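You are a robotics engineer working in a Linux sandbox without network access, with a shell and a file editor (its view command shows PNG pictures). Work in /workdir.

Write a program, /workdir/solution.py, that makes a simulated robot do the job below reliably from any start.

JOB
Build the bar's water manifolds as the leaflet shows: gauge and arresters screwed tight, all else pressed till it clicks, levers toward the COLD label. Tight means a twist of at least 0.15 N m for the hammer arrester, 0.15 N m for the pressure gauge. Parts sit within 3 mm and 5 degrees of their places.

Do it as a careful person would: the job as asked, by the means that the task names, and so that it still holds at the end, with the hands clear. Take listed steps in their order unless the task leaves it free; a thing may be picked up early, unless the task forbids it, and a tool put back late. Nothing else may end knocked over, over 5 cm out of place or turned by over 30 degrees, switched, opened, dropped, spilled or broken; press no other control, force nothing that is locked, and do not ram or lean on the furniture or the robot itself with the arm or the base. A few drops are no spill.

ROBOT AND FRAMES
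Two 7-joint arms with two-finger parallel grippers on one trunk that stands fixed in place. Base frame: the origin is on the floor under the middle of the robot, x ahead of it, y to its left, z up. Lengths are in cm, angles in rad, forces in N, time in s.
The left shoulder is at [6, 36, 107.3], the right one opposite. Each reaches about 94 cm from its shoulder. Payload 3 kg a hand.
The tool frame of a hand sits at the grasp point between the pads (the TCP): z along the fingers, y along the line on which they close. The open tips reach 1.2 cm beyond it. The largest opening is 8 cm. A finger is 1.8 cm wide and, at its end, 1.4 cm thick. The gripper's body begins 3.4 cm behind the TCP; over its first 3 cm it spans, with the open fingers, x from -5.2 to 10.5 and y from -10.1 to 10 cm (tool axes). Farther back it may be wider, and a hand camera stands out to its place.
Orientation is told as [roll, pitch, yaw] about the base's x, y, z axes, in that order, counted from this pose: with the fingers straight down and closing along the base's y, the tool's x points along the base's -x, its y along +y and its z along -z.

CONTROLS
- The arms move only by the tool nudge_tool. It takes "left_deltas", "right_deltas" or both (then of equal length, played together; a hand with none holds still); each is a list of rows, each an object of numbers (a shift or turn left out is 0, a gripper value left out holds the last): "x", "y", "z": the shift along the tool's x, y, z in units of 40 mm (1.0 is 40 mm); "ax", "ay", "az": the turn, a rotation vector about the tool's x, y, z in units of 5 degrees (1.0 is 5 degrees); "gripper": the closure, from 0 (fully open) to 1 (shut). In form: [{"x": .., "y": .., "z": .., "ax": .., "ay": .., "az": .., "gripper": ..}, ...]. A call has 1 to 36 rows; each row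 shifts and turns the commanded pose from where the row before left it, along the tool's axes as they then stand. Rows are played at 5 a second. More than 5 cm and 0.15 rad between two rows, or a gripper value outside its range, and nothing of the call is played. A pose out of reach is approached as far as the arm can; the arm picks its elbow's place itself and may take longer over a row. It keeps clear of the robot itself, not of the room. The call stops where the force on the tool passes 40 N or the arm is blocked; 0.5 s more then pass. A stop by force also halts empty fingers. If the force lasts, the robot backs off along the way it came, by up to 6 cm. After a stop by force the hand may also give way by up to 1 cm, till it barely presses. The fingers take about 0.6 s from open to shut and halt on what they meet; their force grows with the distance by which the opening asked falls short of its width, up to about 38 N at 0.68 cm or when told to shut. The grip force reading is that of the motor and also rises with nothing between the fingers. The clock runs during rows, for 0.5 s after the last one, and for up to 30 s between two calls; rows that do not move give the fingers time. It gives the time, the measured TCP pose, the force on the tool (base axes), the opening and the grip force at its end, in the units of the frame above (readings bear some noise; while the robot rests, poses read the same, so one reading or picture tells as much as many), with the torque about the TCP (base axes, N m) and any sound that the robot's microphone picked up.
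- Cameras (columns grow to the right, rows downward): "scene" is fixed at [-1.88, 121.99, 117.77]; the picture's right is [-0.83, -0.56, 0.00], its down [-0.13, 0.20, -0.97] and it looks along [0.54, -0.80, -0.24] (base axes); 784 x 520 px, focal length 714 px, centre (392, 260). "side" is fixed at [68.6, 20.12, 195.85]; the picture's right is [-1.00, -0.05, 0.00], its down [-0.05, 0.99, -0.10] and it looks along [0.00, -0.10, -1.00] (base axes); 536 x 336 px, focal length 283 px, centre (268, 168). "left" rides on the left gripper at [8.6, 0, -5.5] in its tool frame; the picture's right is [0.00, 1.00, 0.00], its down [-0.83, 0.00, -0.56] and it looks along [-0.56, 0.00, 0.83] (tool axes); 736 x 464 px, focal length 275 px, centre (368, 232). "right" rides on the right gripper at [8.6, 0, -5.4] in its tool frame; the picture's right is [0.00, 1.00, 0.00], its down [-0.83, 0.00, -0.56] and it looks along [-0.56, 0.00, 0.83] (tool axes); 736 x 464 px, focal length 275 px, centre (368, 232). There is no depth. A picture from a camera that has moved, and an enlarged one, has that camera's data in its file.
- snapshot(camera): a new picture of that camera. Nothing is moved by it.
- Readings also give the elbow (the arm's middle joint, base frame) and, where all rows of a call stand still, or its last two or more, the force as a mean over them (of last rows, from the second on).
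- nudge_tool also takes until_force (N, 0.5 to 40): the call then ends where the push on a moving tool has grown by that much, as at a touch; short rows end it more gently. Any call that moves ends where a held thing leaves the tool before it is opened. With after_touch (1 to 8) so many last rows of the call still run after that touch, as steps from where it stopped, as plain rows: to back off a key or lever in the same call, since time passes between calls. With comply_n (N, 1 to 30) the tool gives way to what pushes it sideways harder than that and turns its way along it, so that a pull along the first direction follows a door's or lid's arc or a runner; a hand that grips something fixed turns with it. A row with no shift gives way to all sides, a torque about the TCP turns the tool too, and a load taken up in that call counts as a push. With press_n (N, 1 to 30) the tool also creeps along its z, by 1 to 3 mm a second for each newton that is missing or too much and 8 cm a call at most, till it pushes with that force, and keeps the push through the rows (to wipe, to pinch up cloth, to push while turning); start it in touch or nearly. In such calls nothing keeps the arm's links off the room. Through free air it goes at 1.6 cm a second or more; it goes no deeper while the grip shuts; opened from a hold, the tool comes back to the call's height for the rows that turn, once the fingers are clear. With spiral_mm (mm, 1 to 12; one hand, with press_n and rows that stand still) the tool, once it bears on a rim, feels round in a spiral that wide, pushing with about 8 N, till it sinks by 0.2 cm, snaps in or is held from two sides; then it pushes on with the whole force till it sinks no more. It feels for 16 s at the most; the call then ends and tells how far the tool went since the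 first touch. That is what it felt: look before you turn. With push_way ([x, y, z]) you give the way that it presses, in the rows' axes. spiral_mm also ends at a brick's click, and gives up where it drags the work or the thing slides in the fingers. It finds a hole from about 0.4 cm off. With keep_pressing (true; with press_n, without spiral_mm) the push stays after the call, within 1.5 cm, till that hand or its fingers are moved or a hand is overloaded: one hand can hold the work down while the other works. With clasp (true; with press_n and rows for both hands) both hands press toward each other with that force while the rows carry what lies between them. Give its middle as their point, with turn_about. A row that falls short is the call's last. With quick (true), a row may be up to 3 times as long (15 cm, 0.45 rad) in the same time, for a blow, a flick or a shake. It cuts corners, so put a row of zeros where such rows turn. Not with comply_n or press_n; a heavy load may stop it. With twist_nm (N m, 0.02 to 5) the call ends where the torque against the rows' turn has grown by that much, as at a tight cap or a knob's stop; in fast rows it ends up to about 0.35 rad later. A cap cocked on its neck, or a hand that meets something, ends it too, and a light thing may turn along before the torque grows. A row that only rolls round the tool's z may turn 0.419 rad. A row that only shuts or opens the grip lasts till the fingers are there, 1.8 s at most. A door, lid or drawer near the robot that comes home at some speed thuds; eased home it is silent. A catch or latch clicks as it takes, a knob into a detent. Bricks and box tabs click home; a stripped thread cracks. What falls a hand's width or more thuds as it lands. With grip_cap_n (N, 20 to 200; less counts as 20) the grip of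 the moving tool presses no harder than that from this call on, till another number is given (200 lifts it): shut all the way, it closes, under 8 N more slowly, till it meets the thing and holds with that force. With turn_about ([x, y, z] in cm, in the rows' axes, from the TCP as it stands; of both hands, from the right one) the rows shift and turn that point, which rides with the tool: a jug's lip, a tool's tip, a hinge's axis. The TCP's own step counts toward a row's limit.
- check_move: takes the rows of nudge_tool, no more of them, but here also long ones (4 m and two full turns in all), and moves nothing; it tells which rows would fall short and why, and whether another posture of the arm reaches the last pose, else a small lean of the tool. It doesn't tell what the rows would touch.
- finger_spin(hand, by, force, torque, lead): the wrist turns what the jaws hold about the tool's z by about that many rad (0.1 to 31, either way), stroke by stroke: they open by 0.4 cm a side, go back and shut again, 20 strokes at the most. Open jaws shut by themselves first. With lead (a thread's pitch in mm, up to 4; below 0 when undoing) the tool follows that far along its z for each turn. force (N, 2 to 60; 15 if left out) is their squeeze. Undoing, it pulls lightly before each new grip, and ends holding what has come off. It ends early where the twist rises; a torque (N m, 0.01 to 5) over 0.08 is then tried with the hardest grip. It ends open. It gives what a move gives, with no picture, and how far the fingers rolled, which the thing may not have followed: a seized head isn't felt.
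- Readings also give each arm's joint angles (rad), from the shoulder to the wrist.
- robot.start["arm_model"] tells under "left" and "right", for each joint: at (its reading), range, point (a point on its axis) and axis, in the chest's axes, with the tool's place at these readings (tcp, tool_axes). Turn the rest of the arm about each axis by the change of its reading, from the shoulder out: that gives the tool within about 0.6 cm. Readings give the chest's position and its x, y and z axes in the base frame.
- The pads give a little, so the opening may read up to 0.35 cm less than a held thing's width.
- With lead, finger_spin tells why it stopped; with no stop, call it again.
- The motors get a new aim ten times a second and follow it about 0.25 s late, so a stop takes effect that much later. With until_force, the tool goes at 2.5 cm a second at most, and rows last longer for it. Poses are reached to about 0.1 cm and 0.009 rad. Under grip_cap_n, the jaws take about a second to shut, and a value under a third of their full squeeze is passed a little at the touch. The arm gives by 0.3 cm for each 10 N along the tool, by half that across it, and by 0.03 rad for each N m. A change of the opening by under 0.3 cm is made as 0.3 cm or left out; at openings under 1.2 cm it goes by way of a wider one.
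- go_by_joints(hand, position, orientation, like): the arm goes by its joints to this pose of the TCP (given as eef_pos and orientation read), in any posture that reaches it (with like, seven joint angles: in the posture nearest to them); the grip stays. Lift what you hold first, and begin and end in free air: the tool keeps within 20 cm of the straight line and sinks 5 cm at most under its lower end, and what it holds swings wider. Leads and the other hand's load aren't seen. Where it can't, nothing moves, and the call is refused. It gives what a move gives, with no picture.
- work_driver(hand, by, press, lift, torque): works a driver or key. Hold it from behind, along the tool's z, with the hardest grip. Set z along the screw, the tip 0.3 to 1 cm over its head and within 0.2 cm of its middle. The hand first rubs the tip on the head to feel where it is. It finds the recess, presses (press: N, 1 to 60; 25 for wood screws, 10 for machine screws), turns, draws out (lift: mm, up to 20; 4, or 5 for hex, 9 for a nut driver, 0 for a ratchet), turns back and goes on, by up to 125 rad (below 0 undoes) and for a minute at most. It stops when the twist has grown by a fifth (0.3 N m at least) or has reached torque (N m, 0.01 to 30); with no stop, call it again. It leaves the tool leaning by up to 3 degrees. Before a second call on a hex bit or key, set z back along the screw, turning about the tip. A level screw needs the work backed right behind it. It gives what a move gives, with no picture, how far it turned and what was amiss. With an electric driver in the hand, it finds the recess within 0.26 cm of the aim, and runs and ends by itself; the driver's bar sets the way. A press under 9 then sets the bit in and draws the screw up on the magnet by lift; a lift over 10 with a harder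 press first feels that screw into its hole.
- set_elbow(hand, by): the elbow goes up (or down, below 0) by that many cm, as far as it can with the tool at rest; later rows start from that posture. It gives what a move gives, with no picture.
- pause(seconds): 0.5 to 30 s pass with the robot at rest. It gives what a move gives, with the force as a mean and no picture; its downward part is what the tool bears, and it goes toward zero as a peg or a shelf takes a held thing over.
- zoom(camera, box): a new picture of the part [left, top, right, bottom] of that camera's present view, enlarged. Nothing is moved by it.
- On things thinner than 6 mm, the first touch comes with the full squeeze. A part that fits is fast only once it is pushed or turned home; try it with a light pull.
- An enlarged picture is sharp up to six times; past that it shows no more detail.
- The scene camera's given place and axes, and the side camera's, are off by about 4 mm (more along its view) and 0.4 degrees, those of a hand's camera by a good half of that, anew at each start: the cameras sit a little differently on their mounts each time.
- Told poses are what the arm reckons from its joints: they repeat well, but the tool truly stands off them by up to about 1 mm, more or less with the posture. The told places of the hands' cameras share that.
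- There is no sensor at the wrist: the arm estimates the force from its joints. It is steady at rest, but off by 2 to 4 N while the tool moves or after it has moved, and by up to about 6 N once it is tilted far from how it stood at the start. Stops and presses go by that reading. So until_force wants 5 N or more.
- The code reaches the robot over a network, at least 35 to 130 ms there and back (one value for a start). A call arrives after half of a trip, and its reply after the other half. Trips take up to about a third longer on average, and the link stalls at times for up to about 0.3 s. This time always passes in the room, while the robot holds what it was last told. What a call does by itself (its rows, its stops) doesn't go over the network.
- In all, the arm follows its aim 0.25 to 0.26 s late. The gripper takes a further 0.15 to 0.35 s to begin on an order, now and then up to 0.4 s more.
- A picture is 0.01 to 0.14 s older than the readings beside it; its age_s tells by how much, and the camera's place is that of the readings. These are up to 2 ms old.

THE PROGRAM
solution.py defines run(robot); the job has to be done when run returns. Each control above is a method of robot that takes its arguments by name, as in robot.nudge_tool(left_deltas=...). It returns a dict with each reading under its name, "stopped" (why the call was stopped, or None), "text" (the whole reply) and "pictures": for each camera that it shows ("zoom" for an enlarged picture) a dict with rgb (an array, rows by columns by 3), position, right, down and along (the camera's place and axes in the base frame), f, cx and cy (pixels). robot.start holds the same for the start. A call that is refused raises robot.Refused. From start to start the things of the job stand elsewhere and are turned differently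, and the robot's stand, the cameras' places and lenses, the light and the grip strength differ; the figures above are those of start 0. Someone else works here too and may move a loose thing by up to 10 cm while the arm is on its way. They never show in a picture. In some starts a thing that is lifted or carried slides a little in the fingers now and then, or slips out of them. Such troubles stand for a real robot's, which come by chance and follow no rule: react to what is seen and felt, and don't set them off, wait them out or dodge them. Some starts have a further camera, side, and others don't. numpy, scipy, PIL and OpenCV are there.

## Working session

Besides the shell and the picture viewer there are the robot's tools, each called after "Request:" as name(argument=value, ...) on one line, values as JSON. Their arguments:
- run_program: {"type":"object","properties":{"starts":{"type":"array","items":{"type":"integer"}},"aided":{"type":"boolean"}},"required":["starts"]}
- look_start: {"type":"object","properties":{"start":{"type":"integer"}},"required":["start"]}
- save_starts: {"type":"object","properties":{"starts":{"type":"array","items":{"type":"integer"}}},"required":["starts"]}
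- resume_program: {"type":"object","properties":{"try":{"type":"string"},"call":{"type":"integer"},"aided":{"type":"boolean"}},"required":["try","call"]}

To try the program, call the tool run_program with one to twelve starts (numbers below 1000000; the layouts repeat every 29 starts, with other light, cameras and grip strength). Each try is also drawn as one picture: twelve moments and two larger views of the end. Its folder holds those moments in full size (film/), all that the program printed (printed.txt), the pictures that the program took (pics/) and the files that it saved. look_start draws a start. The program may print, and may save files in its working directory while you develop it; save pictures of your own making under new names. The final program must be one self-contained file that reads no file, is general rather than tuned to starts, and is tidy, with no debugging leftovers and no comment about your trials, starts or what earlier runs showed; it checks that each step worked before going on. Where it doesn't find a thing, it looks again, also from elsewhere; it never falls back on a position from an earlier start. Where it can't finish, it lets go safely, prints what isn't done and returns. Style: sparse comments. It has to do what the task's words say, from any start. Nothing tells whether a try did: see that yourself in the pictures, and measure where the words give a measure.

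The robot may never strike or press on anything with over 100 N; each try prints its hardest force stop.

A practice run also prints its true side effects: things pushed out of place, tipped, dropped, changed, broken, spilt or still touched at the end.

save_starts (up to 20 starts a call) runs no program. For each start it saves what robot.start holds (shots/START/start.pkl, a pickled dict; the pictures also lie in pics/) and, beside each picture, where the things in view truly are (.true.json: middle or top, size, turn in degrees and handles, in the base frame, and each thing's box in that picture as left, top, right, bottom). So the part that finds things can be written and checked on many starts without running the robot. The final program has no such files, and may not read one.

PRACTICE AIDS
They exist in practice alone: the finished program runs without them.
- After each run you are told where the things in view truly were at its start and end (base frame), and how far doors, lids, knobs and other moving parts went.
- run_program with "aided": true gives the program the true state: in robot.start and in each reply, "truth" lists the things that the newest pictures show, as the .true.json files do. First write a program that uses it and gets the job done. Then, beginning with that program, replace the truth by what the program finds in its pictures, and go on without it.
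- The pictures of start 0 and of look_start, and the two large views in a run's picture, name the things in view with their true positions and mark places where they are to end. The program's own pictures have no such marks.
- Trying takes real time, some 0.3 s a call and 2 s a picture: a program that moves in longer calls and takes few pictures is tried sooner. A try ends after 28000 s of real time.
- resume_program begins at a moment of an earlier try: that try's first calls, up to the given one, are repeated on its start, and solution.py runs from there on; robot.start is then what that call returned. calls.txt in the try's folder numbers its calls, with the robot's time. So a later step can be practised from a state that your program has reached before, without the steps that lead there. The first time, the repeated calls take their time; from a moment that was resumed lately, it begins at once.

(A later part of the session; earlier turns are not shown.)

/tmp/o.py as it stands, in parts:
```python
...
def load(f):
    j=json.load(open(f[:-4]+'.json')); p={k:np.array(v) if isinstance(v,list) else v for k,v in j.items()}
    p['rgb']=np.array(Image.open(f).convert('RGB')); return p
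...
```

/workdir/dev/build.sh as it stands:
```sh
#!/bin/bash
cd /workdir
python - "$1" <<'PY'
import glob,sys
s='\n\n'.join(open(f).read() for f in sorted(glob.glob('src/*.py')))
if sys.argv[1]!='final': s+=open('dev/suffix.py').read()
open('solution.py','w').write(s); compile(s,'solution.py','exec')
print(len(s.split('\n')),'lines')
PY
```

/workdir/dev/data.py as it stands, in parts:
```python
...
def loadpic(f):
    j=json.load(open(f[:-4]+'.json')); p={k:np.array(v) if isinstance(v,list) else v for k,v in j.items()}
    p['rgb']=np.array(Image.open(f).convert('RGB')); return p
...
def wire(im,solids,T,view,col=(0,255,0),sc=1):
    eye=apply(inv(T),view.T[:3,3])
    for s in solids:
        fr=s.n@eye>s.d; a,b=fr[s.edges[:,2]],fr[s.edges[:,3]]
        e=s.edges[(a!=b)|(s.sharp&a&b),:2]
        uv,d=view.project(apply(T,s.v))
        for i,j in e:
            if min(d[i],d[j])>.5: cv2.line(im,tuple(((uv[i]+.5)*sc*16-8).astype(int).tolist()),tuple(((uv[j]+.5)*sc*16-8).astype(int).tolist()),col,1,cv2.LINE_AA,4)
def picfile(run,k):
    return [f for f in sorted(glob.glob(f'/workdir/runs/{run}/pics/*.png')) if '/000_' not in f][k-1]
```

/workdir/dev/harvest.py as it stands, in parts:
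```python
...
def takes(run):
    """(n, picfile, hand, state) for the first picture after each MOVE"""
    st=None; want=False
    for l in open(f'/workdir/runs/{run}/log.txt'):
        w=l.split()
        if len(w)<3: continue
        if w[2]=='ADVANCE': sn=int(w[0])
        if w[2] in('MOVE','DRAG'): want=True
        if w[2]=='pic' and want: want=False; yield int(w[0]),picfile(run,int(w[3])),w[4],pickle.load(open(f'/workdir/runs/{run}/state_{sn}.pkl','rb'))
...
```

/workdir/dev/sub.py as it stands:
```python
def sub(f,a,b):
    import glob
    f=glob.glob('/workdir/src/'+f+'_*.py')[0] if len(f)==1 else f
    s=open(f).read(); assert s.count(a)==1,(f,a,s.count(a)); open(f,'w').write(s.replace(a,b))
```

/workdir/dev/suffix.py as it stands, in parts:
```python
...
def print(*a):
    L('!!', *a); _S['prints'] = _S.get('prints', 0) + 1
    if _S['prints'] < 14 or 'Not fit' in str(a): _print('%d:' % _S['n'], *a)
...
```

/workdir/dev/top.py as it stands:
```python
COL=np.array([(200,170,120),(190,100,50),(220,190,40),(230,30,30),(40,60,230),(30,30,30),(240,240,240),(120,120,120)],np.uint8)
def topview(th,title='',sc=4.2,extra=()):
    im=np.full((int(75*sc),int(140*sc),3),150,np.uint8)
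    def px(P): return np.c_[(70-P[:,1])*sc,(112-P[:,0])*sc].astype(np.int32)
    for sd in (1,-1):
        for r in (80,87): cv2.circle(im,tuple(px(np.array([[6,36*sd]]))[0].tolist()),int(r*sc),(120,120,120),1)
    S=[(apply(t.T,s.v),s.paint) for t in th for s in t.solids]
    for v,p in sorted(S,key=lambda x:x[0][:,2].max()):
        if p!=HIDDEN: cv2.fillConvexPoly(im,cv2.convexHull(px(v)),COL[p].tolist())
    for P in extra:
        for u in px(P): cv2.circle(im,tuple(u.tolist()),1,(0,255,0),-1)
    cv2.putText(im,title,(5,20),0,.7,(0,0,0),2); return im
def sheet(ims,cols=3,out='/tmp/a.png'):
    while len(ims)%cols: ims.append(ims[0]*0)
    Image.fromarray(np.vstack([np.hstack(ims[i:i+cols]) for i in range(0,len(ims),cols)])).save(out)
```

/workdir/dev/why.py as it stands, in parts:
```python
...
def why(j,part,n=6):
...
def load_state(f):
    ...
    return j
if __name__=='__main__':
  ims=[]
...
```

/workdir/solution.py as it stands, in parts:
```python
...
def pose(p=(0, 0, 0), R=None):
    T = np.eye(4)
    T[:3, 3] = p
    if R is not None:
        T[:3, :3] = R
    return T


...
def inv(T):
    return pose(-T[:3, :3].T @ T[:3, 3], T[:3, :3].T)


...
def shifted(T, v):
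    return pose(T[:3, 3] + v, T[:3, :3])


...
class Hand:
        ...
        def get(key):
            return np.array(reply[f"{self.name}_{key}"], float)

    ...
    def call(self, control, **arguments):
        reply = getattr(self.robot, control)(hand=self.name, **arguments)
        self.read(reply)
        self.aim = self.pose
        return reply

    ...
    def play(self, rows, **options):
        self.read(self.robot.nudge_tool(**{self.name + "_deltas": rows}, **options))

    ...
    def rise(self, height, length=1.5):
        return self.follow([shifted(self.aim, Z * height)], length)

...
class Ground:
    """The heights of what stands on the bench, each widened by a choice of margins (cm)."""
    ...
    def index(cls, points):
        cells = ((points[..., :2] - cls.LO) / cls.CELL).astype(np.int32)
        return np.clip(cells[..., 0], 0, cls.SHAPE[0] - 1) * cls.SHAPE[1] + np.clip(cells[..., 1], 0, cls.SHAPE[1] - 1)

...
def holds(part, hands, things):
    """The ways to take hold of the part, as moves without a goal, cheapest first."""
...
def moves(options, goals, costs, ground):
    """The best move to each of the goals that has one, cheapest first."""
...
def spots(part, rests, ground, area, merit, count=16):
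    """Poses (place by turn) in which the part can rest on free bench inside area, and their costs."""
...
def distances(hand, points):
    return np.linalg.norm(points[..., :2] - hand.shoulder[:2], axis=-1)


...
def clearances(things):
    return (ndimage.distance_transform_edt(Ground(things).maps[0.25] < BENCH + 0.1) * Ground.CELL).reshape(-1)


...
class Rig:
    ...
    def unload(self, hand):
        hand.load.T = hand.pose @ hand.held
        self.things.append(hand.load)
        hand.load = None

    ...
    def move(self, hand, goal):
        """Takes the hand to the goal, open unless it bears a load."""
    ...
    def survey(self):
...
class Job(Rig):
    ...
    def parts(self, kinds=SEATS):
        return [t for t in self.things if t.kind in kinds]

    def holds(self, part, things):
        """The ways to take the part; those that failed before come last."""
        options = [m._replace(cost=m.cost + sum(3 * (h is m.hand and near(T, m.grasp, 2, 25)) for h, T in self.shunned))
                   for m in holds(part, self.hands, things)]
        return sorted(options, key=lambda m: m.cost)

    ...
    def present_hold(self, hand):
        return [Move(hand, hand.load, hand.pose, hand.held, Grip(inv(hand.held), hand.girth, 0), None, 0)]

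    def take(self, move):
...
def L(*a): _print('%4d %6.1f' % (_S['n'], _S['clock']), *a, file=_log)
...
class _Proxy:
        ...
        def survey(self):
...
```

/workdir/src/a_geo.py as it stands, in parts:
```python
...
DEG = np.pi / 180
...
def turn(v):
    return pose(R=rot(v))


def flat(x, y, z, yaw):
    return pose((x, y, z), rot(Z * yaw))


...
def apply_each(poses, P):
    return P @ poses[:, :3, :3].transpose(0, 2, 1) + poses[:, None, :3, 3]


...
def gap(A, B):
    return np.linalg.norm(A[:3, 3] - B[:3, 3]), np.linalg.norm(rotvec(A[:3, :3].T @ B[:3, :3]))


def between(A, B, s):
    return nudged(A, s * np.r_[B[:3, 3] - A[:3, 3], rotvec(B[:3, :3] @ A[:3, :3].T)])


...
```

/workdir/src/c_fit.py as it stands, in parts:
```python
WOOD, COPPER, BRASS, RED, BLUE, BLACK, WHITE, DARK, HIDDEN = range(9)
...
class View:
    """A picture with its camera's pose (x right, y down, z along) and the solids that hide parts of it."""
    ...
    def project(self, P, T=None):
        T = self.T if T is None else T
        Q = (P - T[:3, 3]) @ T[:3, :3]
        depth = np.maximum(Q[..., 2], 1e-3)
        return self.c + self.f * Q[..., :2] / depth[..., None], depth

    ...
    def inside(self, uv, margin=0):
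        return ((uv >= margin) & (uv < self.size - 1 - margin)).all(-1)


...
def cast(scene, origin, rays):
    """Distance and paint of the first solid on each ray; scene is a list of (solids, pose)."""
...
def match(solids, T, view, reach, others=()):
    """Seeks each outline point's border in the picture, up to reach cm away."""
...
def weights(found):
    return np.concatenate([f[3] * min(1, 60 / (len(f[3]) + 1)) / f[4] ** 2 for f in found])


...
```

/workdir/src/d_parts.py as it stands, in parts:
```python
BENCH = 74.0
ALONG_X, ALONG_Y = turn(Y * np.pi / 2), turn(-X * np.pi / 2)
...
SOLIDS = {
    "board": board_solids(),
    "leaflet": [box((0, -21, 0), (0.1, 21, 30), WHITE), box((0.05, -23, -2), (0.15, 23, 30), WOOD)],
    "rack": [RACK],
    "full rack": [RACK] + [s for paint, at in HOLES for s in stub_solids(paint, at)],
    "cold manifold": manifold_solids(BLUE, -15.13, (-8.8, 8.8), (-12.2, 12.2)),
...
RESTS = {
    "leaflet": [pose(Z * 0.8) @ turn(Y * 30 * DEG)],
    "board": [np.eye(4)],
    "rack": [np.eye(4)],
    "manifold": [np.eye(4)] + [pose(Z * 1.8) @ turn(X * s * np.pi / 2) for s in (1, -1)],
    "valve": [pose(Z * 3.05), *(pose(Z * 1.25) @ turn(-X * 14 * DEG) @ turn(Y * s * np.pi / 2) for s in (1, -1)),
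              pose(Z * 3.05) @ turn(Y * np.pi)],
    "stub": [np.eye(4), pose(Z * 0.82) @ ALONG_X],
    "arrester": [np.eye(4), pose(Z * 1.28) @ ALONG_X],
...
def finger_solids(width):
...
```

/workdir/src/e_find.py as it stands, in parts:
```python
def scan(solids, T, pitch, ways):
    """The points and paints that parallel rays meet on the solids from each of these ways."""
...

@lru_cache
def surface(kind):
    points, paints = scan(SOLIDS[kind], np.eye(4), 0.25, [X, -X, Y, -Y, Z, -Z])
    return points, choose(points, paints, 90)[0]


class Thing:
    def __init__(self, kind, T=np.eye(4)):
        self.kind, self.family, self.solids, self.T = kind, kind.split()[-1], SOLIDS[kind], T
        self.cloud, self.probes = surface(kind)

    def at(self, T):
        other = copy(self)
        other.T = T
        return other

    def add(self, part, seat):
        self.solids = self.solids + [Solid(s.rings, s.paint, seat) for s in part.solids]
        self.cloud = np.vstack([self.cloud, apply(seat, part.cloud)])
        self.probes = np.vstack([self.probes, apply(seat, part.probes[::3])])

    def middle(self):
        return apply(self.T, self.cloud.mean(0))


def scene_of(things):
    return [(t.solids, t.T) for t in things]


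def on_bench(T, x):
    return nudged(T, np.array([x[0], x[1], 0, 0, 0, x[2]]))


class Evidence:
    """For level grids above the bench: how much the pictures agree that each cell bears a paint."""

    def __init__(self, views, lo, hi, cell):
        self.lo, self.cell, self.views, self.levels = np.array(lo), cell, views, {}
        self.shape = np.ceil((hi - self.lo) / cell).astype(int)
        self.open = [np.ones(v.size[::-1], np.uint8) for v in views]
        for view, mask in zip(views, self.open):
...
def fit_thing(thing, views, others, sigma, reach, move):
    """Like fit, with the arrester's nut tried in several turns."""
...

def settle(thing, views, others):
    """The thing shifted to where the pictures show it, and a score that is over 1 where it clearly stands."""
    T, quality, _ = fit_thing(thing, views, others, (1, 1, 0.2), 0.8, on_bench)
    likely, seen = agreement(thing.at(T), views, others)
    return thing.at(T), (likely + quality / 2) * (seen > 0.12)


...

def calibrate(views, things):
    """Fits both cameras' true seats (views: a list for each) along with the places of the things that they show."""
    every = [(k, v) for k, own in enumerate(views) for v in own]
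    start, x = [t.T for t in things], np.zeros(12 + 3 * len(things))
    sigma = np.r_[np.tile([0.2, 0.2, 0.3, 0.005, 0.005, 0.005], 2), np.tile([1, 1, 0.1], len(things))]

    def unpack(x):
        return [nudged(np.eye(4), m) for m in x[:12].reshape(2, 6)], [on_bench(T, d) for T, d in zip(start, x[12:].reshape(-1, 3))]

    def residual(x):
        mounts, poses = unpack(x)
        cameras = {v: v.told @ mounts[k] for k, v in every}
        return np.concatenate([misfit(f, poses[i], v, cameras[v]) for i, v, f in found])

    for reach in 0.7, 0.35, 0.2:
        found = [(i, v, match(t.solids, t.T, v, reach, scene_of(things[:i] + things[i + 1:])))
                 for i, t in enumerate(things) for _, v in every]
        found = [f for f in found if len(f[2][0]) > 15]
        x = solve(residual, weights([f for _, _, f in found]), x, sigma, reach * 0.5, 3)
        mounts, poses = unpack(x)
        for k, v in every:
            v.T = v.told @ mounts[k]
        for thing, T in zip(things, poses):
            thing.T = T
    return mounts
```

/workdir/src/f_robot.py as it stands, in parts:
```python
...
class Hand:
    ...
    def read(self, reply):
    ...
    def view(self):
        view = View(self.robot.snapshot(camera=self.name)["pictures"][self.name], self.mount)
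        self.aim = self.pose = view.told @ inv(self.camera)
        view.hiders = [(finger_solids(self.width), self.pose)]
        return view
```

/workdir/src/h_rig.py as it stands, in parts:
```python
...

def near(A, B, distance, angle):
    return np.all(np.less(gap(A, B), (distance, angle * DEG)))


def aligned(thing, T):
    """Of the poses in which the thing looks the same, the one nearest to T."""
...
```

View /tmp/a.png

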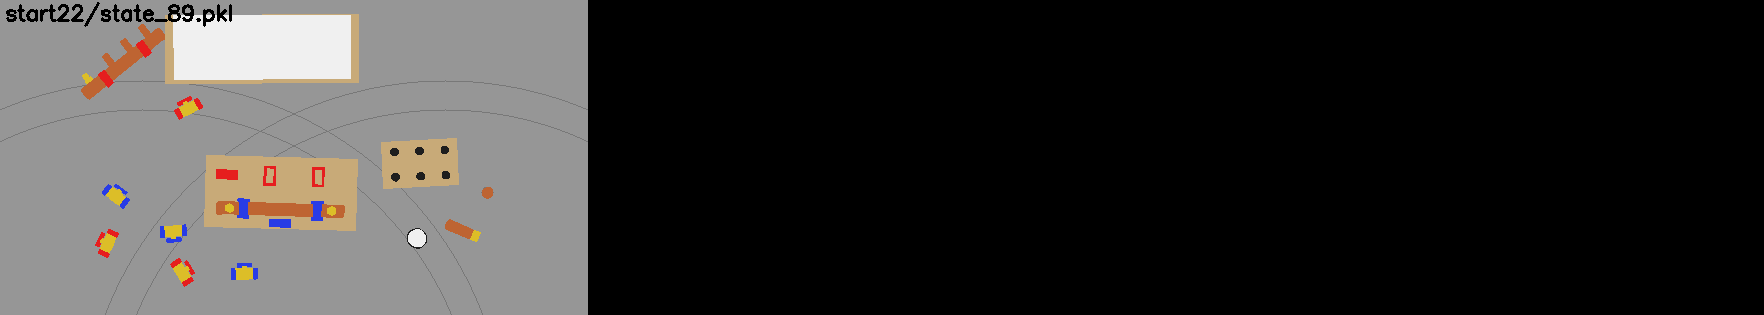

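```bash
cd /workdir; cat > dev/exp_drop.py <<'E'

def _build(self):
    self.survey(); rng=np.random.default_rng(1); robot=self.hands[0].robot
    def truth(fam):
        T={}
        for c in [c for c in ('scene','side') if c in robot.start['pictures']]:
            t=robot.snapshot(camera=c)['truth']
            for x in (t['things'] if isinstance(t,dict) else t):
                if fam in x['name']: T[x['name']]=x['centre']
        return T
    for k,part in enumerate(self.parts(('cold stub','hot stub'))):
        others=self.others(part); opts=self.holds(part,others)
        if not opts: continue
        m=opts[0]; h=m.hand; self.take(m); h.rise(10)
        goals,costs=spots(part,[np.eye(4)],Ground(others),self.area,lambda c:0.1*np.abs(distances(h,c)-62)+rng.random(len(c))-0.1*np.minimum(14,clearances(others)[Ground.index(c)]))
        ms=moves(self.present_hold(h),goals,costs,Ground(others))
        if not ms: break
        height=(4,12)[k%2]; T=shifted(ms[0].goal@inv(h.held),Z*height); v=np.array([0,-h.side*1.0,0])*(0,0,2,2,4,4)[k]
        self.move(h,shifted(T,-v*2*(k>1)))
        before=truth('stub')
        d=h.pose[:3,:3].T@v/4
        h.play([dict(x=d[0],y=d[1],z=d[2],**({'gripper':0.4} if i==0 else {})) for i in range(4)]); h.aim=h.pose; self.unload(h); self.things.pop()
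        h.rise(8); a=truth('stub'); h.call('pause',seconds=5); b=truth('stub')
        L('DROP',k,height,v,ms[0].goal[:2,3],[(n,a.get(n),b.get(n)) for n in {*b,*before} if n not in b or n not in before or np.linalg.norm(np.subtract(b[n],before[n]))>1])
Job.build=_build
E
dev/build.sh; cat dev/exp_drop.py >> solution.py
```

```text
1780 lines
```

Request:
run_program(starts=[8,12,21], aided=true)

```text
start 8: the program ran to its end; ended at 224 s after 132 calls; force stops 0; side effects: wm cold stub1 on the floor; wm cold stub2 on the floor; picture: runs/027_start8/film.png
truly, at the start (base frame, cm): manifold board middle [73.2, 14.9, 75.3], turned -86.0 degrees; hot manifold middle [65.5, 58.3, 75.8], turned 95.0 degrees; hot valve middle [90.7, 44.0, 75.1], turned 48.0 degrees; pipe stub middle [87.6, -15.7, 79.0], turned -115.0 degrees; hot valve middle [80.3, 52.1, 75.1], turned 17.0 degrees; pipe stub middle [79.7, -18.6, 79.0], turned -115.0 degrees; hot valve middle [54.4, 52.5, 75.1], turned -62.0 degrees; pipe stub middle [82.6, -26.6, 79.0], turned -115.0 degrees; hammer arrester middle [60.0, -1.0, 75.3], turned 90.0 degrees; cold manifold middle [51.7, 9.8, 77.3], turned -81.0 degrees; cold valve middle [55.7, 67.5, 75.1], turned 64.0 degrees; pipe stub middle [82.2, -13.1, 79.0], turned -115.0 degrees; cold valve middle [75.1, 42.3, 75.1], turned -136.0 degrees; pipe stub middle [85.1, -21.1, 79.0], turned -115.0 degrees; cold valve middle [52.2, 44.9, 75.1], turned -90.0 degrees; pipe stub middle [77.2, -24.1, 79.0], turned -115.0 degrees
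truly, at the end (base frame, cm): manifold board middle [73.2, 14.9, 75.3], turned -86.0 degrees; hot manifold middle [65.5, 58.3, 75.8], turned 95.0 degrees; hot valve middle [90.7, 44.0, 75.1], turned 48.0 degrees; pipe stub middle [65.2, -35.8, 74.9], turned 168.0 degrees; hot valve middle [80.3, 52.1, 75.1], turned 17.0 degrees; pipe stub middle [62.4, -45.2, 74.9], turned 87.0 degrees; hot valve middle [54.4, 52.5, 75.1], turned -62.0 degrees; pipe stub middle [88.3, -41.6, 74.9], turned 156.0 degrees; hammer arrester middle [60.0, -1.0, 75.3], turned 90.0 degrees; cold manifold middle [51.7, 9.8, 77.3], turned -81.0 degrees; cold valve middle [55.7, 67.5, 75.1], turned 64.0 degrees; pipe stub middle [60.9, -42.6, 74.9], turned -109.0 degrees; cold valve middle [75.1, 42.3, 75.1], turned -136.0 degrees; pipe stub middle [26.8, -96.1, 0.9], turned 130.0 degrees; cold valve middle [52.2, 44.9, 75.1], turned -90.0 degrees; pipe stub middle [76.9, -49.4, 0.9], turned -46.0 degrees
130: Not fitted: 2 x arrester, 1 x gauge, 1 x cold manifold, 3 x cold valve, 3 x cold stub, 1 x hot manifold, 3 x hot valve, 3 x hot stub
calls 130 clock 224 real 165 cpu 21

start 12: the program ran to its end; ended at 238 s after 134 calls; force stops 0; side effects: wm hot stub1 on the floor; picture: runs/027_start12/film.png
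truly, at the start (base frame, cm): manifold board middle [69.0, -2.3, 75.3], turned -89.0 degrees; hot manifold middle [83.0, 9.2, 75.8], turned -90.0 degrees; hot valve middle [72.5, 24.7, 75.1], turned -18.0 degrees; pipe stub middle [78.0, -25.4, 79.0], turned -83.0 degrees; hot valve middle [61.3, 25.7, 75.1], turned -55.0 degrees; pipe stub middle [72.9, -32.2, 79.0], turned -83.0 degrees; hot valve middle [85.4, 38.9, 75.1], turned 36.0 degrees; pipe stub middle [79.6, -37.3, 79.0], turned -83.0 degrees; hammer arrester middle [61.3, -34.3, 75.3], turned 64.0 degrees; cold manifold middle [52.8, 2.3, 77.3], turned -92.0 degrees; cold valve middle [47.6, 21.0, 75.1], turned -91.0 degrees; pipe stub middle [72.1, -26.2, 79.0], turned -83.0 degrees; cold valve middle [62.3, 47.6, 75.1], turned -131.0 degrees; pipe stub middle [78.8, -31.4, 79.0], turned -83.0 degrees; cold valve middle [57.5, 33.1, 75.1], turned -86.0 degrees; pipe stub middle [73.6, -38.1, 79.0], turned -83.0 degrees
truly, at the end (base frame, cm): manifold board middle [69.0, -2.3, 75.3], turned -89.0 degrees; hot manifold middle [83.0, 9.2, 75.8], turned -90.0 degrees; hot valve middle [72.5, 24.7, 75.1], turned -18.0 degrees; pipe stub middle [63.4, -58.8, 74.9], turned -174.0 degrees; hot valve middle [61.3, 25.7, 75.1], turned -55.0 degrees; hot valve middle [85.4, 38.9, 75.1], turned 36.0 degrees; pipe stub middle [64.5, -51.5, 74.9], turned 167.0 degrees; hammer arrester middle [61.3, -34.3, 75.3], turned 64.0 degrees; cold manifold middle [52.8, 2.3, 77.3], turned -92.0 degrees; cold valve middle [47.6, 21.0, 75.1], turned -91.0 degrees; pipe stub middle [56.6, -59.6, 74.9], turned 12.0 degrees; cold valve middle [62.3, 47.6, 75.1], turned -131.0 degrees; pipe stub middle [67.6, -62.7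, 74.9], turned -150.0 degrees; cold valve middle [57.5, 33.1, 75.1], turned -86.0 degrees; pipe stub middle [57.6, -43.4, 74.9], turned -28.0 degrees; hammer arrester middle [92.5, -37.2, 75.3], turned 10.0 degrees
132: Not fitted: 2 x arrester, 1 x gauge, 1 x cold manifold, 3 x cold valve, 3 x cold stub, 1 x hot manifold, 3 x hot valve, 3 x hot stub
calls 132 clock 238 real 165 cpu 21

start 21: the program ran to its end; ended at 233 s after 134 calls; force stops 0; side effects: none; picture: runs/027_start21/film.png
truly, at the start (base frame, cm): manifold board middle [71.6, 10.1, 75.3], turned -89.0 degrees; hot manifold middle [85.8, 13.4, 75.8], turned 91.0 degrees; hot valve middle [57.8, 32.4, 75.1], turned -99.0 degrees; pipe stub middle [80.5, -18.2, 79.0], turned -88.0 degrees; hot valve middle [63.1, 40.5, 75.2], turned -160.0 degrees; pipe stub middle [74.7, -24.4, 79.0], turned -88.0 degrees; hot valve middle [68.9, 53.9, 75.1], turned 171.0 degrees; pipe stub middle [80.9, -30.2, 79.0], turned -88.0 degrees; hammer arrester middle [62.7, -11.9, 75.3], turned 10.0 degrees; cold manifold middle [54.4, 7.9, 77.3], turned 101.0 degrees; cold valve middle [87.2, 44.7, 75.1], turned 79.0 degrees; pipe stub middle [74.5, -18.4, 79.0], turned -88.0 degrees; cold valve middle [68.6, 39.4, 75.2], turned -28.0 degrees; pipe stub middle [80.7, -24.2, 79.0], turned -88.0 degrees; cold valve middle [60.4, 50.4, 75.1], turned -54.0 degrees; pipe stub middle [74.9, -30.4, 79.0], turned -88.0 degrees
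truly, at the end (base frame, cm): manifold board middle [71.6, 10.1, 75.3], turned -89.0 degrees; hot manifold middle [85.8, 13.4, 75.8], turned 91.0 degrees; hot valve middle [57.8, 32.4, 75.1], turned -99.0 degrees; pipe stub middle [63.8, -42.3, 74.9], turned 46.0 degrees; hot valve middle [63.1, 40.5, 75.2], turned -160.0 degrees; pipe stub middle [64.5, -48.3, 78.2], turned -85.0 degrees; hot valve middle [68.9, 53.9, 75.1], turned 171.0 degrees; pipe stub middle [77.7, -37.6, 74.9], turned 1.0 degrees; hammer arrester middle [62.7, -11.9, 75.3], turned 10.0 degrees; cold manifold middle [54.4, 7.9, 77.3], turned 101.0 degrees; cold valve middle [87.2, 44.7, 75.1], turned 79.0 degrees; pipe stub middle [60.1, -46.9, 74.9], turned -137.0 degrees; cold valve middle [68.6, 39.4, 75.2], turned -28.0 degrees; pipe stub middle [69.3, -43.4, 74.9], turned -142.0 degrees; cold valve middle [60.4, 50.4, 75.1], turned -54.0 degrees; pipe stub middle [53.7, -48.6, 74.9], turned 48.0 degrees
132: Not fitted: 2 x arrester, 1 x gauge, 1 x cold manifold, 3 x cold valve, 3 x cold stub, 1 x hot manifold, 3 x hot valve, 3 x hot stub
calls 132 clock 233 real 164 cpu 21
```

```bash
cd /workdir; python - <<'E'
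import re,glob,numpy as np
for f in sorted(glob.glob('runs/027*/log.txt')):
    print(f)
    for l in open(f):
        if 'DROP' in l: print(re.sub(r'\s+',' ',l[12:])[:260])
E
sed -n 1,3p runs/027_start8/calls.txt; python - <<'E'
import json,glob
f=sorted(glob.glob('/workdir/shots/8/pics/*.true.json'))[0]; print([ (t['name'],t['size']) for t in json.load(open(f))['things']][:5])
E
```

```text
runs/027_start12/log.txt
DROP 0 4 [0. 0. 0.] [ 64. -60.] [] 
DROP 1 12 [0. 0. 0.] [ 64. -54.] [('pipe stub', [67.5, -49.1, 74.9], [67.5, -49.1, 74.9])] 
DROP 2 4 [0. 2. 0.] [ 66. -56.] [('pipe stub', [66.4, -48.3, 74.9], [66.4, -48.3, 74.9])] 
DROP 3 12 [0. 2. 0.] [ 64. -56.] [('pipe stub', [57.6, -43.4, 74.9], [57.6, -43.4, 74.9])] 
DROP 4 4 [0. 4. 0.] [ 64. -58.] [] 
DROP 5 12 [0. 4. 0.] [ 64. -58.] [] 
runs/027_start21/log.txt
DROP 0 4 [0. 0. 0.] [ 66. -44.] [] 
DROP 1 12 [0. 0. 0.] [ 64. -46.] [('pipe stub', [64.1, -46.0, 78.2], [64.1, -46.0, 78.2])] 
DROP 2 4 [0. 2. 0.] [ 68. -46.] [('pipe stub', [68.1, -49.2, 78.2], [68.1, -49.2, 78.2])] 
DROP 3 12 [0. 2. 0.] [ 66. -48.] [('pipe stub', [59.2, -43.7, 74.9], [59.2, -43.7, 74.9])] 
DROP 4 4 [0. 4. 0.] [ 66. -46.] [('pipe stub', [53.7, -48.6, 74.9], [53.7, -48.6, 74.9])] 
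DROP 5 12 [0. 4. 0.] [ 64. -46.] [] 
runs/027_start8/log.txt
DROP 0 4 [0. 0. 0.] [ 68. -42.] [] 
DROP 1 12 [0. 0. 0.] [ 68. -42.] [('pipe stub', [76.9, -49.4, 0.9], [76.9, -49.4, 0.9])] 
DROP 2 4 [0. 2. 0.] [ 68. -40.] [('pipe stub', [26.8, -96.1, 0.9], [26.8, -96.1, 0.9])] 
DROP 3 12 [0. 2. 0.] [ 68. -42.] [] 
DROP 4 4 [0. 4. 0.] [ 66. -40.] [] 
DROP 5 12 [0. 4. 0.] [ 68. -40.] [('pipe stub', [60.9, -42.6, 74.9], [60.9, -42.6, 74.9])] 
1 1.7 s nudge_tool
2 3.4 s nudge_tool
3 3.4 s snapshot
[('manifold board', [36.0, 17.0, 2.5]), ('hot manifold', [23.5, 3.6, 6.6]), ('hot valve', [2.5, 3.8, 6.1]), ('pipe stub', [1.8, 1.8, 8.4]), ('hot valve', [2.5, 3.8, 6.1])]
```

```bash
cd /workdir; cp -r src /tmp/src_026; cat dev/sub.py; python - <<'E'
exec(open('/workdir/dev/sub.py').read())
sub('e','''def settle(thing, views, others):
    """The thing shifted to where the pictures show it, and a score that is over 1 where it clearly stands."""
    T, quality, _ = fit_thing(thing, views, others, (1, 1, 0.2), 0.8, on_bench)
''','''def settle(thing, views, others, sigma=(1, 1, 0.2), move=on_bench):
    """The thing shifted to where the pictures show it, and a score that is over 1 where it clearly stands."""
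    T, quality, _ = fit_thing(thing, views, others, sigma, 0.8, move)
''')
sub('e','''def calibrate(views, things):''','''@lru_cache
def aspects(kind):
    """Directions all round a part, and from each some points in sight with their paints and weights."""
    z = np.linspace(-0.99, 0.99, 120)
    ways = np.c_[np.sqrt(1 - z * z) * np.cos(2.4 * np.arange(120)), np.sqrt(1 - z * z) * np.sin(2.4 * np.arange(120)), z]
    table, rng = [], np.random.default_rng(0)
    for way in ways:
        points, paints = scan(SOLIDS[kind], np.eye(4), 0.3, [way])
        share = (paints < DARK) / np.sqrt(np.bincount(paints)[paints])
        i = np.searchsorted(np.cumsum(share), (np.arange(48) + rng.random(48)) / 48 * share.sum())
        table.append((points[i], paints[i], share.sum() / 48))
    points, paints, weight = map(np.array, zip(*table))
    return ways, points, paints, weight / weight.mean() / 48


class Surprise:
    """Where a picture shows paints that the known things on the bench do not account for."""

    def __init__(self, view, others, on_the_bench):
        self.view, eye, like = view, view.T[:3, 3], view.like[:, ::2, ::2] / np.float32(255)
        rays = view.rays(np.indices(like.shape[:0:-1]).T.reshape(-1, 2) * 2)
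        depth, paint = cast(scene_of(others) + view.hiders, eye, rays)
        bench = on_the_bench(eye + rays * ((BENCH - eye[2]) / np.minimum(rays[:, 2:], -0.01)))
        paint = np.where((depth < np.inf) | bench, paint, HIDDEN).reshape(like.shape[1:])
        self.depth = depth.reshape(paint.shape)
        expected = [ndimage.maximum_filter(np.isin(paint, (p, WHITE, HIDDEN)), 5) for p in range(len(like))]
        self.gain = like * ~np.array(expected) - 0.5 * (1 - like)

    def at(self, points, paints):
        uv, depth = self.view.project(points)
        shown = self.view.inside(uv)
        u, v = np.moveaxis(uv * shown[..., None] / 2 + 0.5, -1, 0).astype(int)
        shown &= np.linalg.norm(points - self.view.T[:3, 3], axis=-1) < self.depth[v, u]
        return shown * self.gain[paints, v, u] * np.minimum(1, 30 / depth) ** 2

    def support(self, kind, poses):
        ways, points, paints, weight = aspects(kind)
        i = (np.einsum("ni,nij->nj", self.view.T[:3, 3] - poses[:, :3, 3], poses[:, :3, :3]) @ ways.T).argmax(1)
        return self.at(apply_each(poses, points[i]), paints[i]).sum(1) * weight[i]


def hunt(thing, surprises, others, lo, hi):
    """Poses of any kind (tilted, on top of other things) in which the part may lie, each with its score."""
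    def jolted(poses, pivots, shift, angle):
        R = Rotation.from_rotvec(rng.normal(size=(len(poses), 3)) * angle).as_matrix()
        out, at = poses.copy(), apply_each(poses, pivots[:, None])[:, 0]
        out[:, :3, :3] = R @ poses[:, :3, :3]
        out[:, :3, 3] += at - apply_each(out, pivots[:, None])[:, 0] + rng.normal(size=at.shape) * shift
        return out

    def support(poses):
        sunk = np.maximum(0, BENCH - 0.3 - apply_each(poses, thing.probes[::8])[..., 2].min(1))
        return sum(s.support(thing.kind, poses) for s in surprises) - sunk

    rng, (_, points, paints, _) = np.random.default_rng(len(surprises)), aspects(thing.kind)
    cells = np.mgrid[lo[0]:hi[0]:0.8, lo[1]:hi[1]:0.8, BENCH + 0.8:BENCH + 15:0.8].reshape(3, -1).T
    seeds = {p: cells[np.argsort(-sum(s.at(cells, p) for s in surprises))[:400]] for p in np.unique(paints)}
    k = rng.integers(paints.size, size=8000)
    pivots, rests = points.reshape(-1, 3)[k], RESTS[thing.family]
    poses = np.array([turn(Z * yaw) @ rests[i % len(rests)] for i, yaw in enumerate(rng.random(len(k)) * 2 * np.pi)])
    poses[:, :3, 3] += [seeds[p][rng.integers(400)] for p in paints.flat[k]] - apply_each(poses, pivots[:, None])[:, 0]
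    poses = jolted(poses, pivots, 0.3, rng.random((len(k), 1)) ** 2)
    reach = np.ptp(thing.cloud, axis=0).max()
    for size, count in zip(np.geomspace(1.2, 0.1, 20), np.geomspace(200, 20, 20).astype(int)):
        poses = poses[np.argsort(-support(poses))[:count]]
        tried = np.repeat(poses, 24, 0)
        tried = jolted(tried, rng.choice(thing.probes, len(tried)), size * rng.random((len(tried), 1)) * 0.6,
                       size * np.where(rng.random((len(tried), 1)) < 0.8, 2 / reach, 0.8))
        tried[::24] = poses
        poses = tried.reshape(count, 24, 4, 4)[np.arange(count), support(tried).reshape(count, 24).argmax(1)]
    scores, kept = support(poses), []
    for i in np.argsort(-scores):
        if scores[i] > max(0.2, 0.6 * scores.max()) and not any(near(poses[i], T, 1, 25) for T in kept):
            kept.append(poses[i])
    views = [s.view for s in surprises]
    return [settle(thing.at(T), views, others, (0.5, 0.5, 0.5, 0.15, 0.15, 0.15), nudged) for T in kept[:4]]


def calibrate(views, things):''')
sub('h','''def near(A, B, distance, angle):
    return np.all(np.less(gap(A, B), (distance, angle * DEG)))


''','')
sub('a','''def between(A, B, s):''','''def near(A, B, distance, angle):
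    return np.all(np.less(gap(A, B), (distance, angle * DEG)))


def between(A, B, s):''')
sub('d','"stub": [np.eye(4), pose(Z * 0.82) @ ALONG_X]','"stub": [np.eye(4), pose(Z * 0.87) @ ALONG_X]')
E
cat > dev/t_hunt.py <<'E'
import sys; _b=sys.argv[1:]; sys.argv=sys.argv[:1]
exec(open('/workdir/dev/why.py').read().split("if __name__")[0])
import re
def views_of(run,st,ns):
    out=[]
    for l in open(f'/workdir/runs/{run}/log.txt'):
        m=re.match(r'\s*(\d+)\s+\S+\s+pic (\d+) (\w+)',l)
        if m and int(m[1]) in ns:
            mount,cam,_=st['hands'][m[3]=='right']; v=View(loadpic(picfile(run,int(m[2]))),mount)
            v.hiders=[(finger_solids(8),v.told@inv(cam))]; out.append(v)
    return out
def case(run,n,count):
    f=f'/workdir/runs/{run}/state_{n}.pkl'; st=pickle.load(open(f,'rb')); j=load_state(f)
    lost=[t for t,x in zip(j.things,st['things']) if x[2]]
    ns=[int(l[:5]) for l in open(f'/workdir/runs/{run}/log.txt') if ' pic ' in l and int(l[:5])>n][:count]
    return j,lost,views_of(run,st,ns)
def show(views,t,sc=2,w=150):
    ims=[]
    for v in views:
        im=cv2.resize(v.rgb.astype(np.uint8),None,fx=sc,fy=sc,interpolation=cv2.INTER_CUBIC); wire(im,t.solids,t.T,v,sc=sc)
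        u=np.clip(v.project(t.middle())[0]*sc,w,v.size*sc-w).astype(int); ims.append(im[u[1]-w:u[1]+w,u[0]-w:u[0]+w])
    return ims
if __name__=='__main__':
    ims=[]
    for a in _b:
        run,n,count=a.split(':'); j,lost,views=case(run,int(n),int(count))
        for t in lost:
            others=[o for o in j.things if o not in lost]; t0=time.time()
            wide=ndimage.binary_dilation(j.area,iterations=10).reshape(-1)
            S=[Surprise(v,others,lambda P:wide[Ground.index(P)]) for v in views]; t1=time.time(); m=t.middle()[:2]
            r=hunt(t,S,others,m-22,m+22); t2=time.time()
            print(a,t.kind,'%.1f %.1f'%(t1-t0,t2-t1),[(b.middle().round(1).tolist(),round(float(s),2),round(float(sum(x.support(t.kind,b.T[None])[0] for x in S)),2)) for b,s in r])
            if r: ims+=show(views,max(r,key=lambda f:f[1])[0])
    if ims: sheet(ims,min(len(ims),4))
E
ls runs/026_start38/state* runs/026_start3/state* | head -30 | xargs -n1 basename | tr '\n' ' '; python dev/t_hunt.py 026_start38:55:2 026_start3:41:2
```

```text
def sub(f,a,b):
    import glob
    f=glob.glob('/workdir/src/'+f+'_*.py')[0] if len(f)==1 else f
    s=open(f).read(); assert s.count(a)==1,(f,a,s.count(a)); open(f,'w').write(s.replace(a,b))
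state_121.pkl state_148.pkl state_177.pkl state_204.pkl state_231.pkl state_259.pkl state_286.pkl state_31.pkl state_313.pkl state_340.pkl state_369.pkl state_396.pkl state_41.pkl state_423.pkl state_451.pkl state_479.pkl state_506.pkl state_533.pkl state_562.pkl state_68.pkl state_94.pkl state_112.pkl state_140.pkl state_168.pkl state_196.pkl state_224.pkl state_252.pkl state_282.pkl state_31.pkl state_310.pkl 026_start38:55:2 cold valve 0.2 0.9 [([74.4, 17.9, 77.0], 1.09, 1.75), ([74.4, 17.9, 77.0], 1.08, 1.6), ([74.4, 17.9, 77.0], 1.07, 1.57), ([74.3, 17.9, 76.8], 1.1, 1.35)]
026_start3:41:2 hot valve 0.2 0.8 [([74.4, -11.5, 77.4], 1.2, 1.35), ([74.4, -11.5, 77.4], 1.21, 1.39), ([74.4, -11.5, 77.4], 1.19, 1.35)]
```

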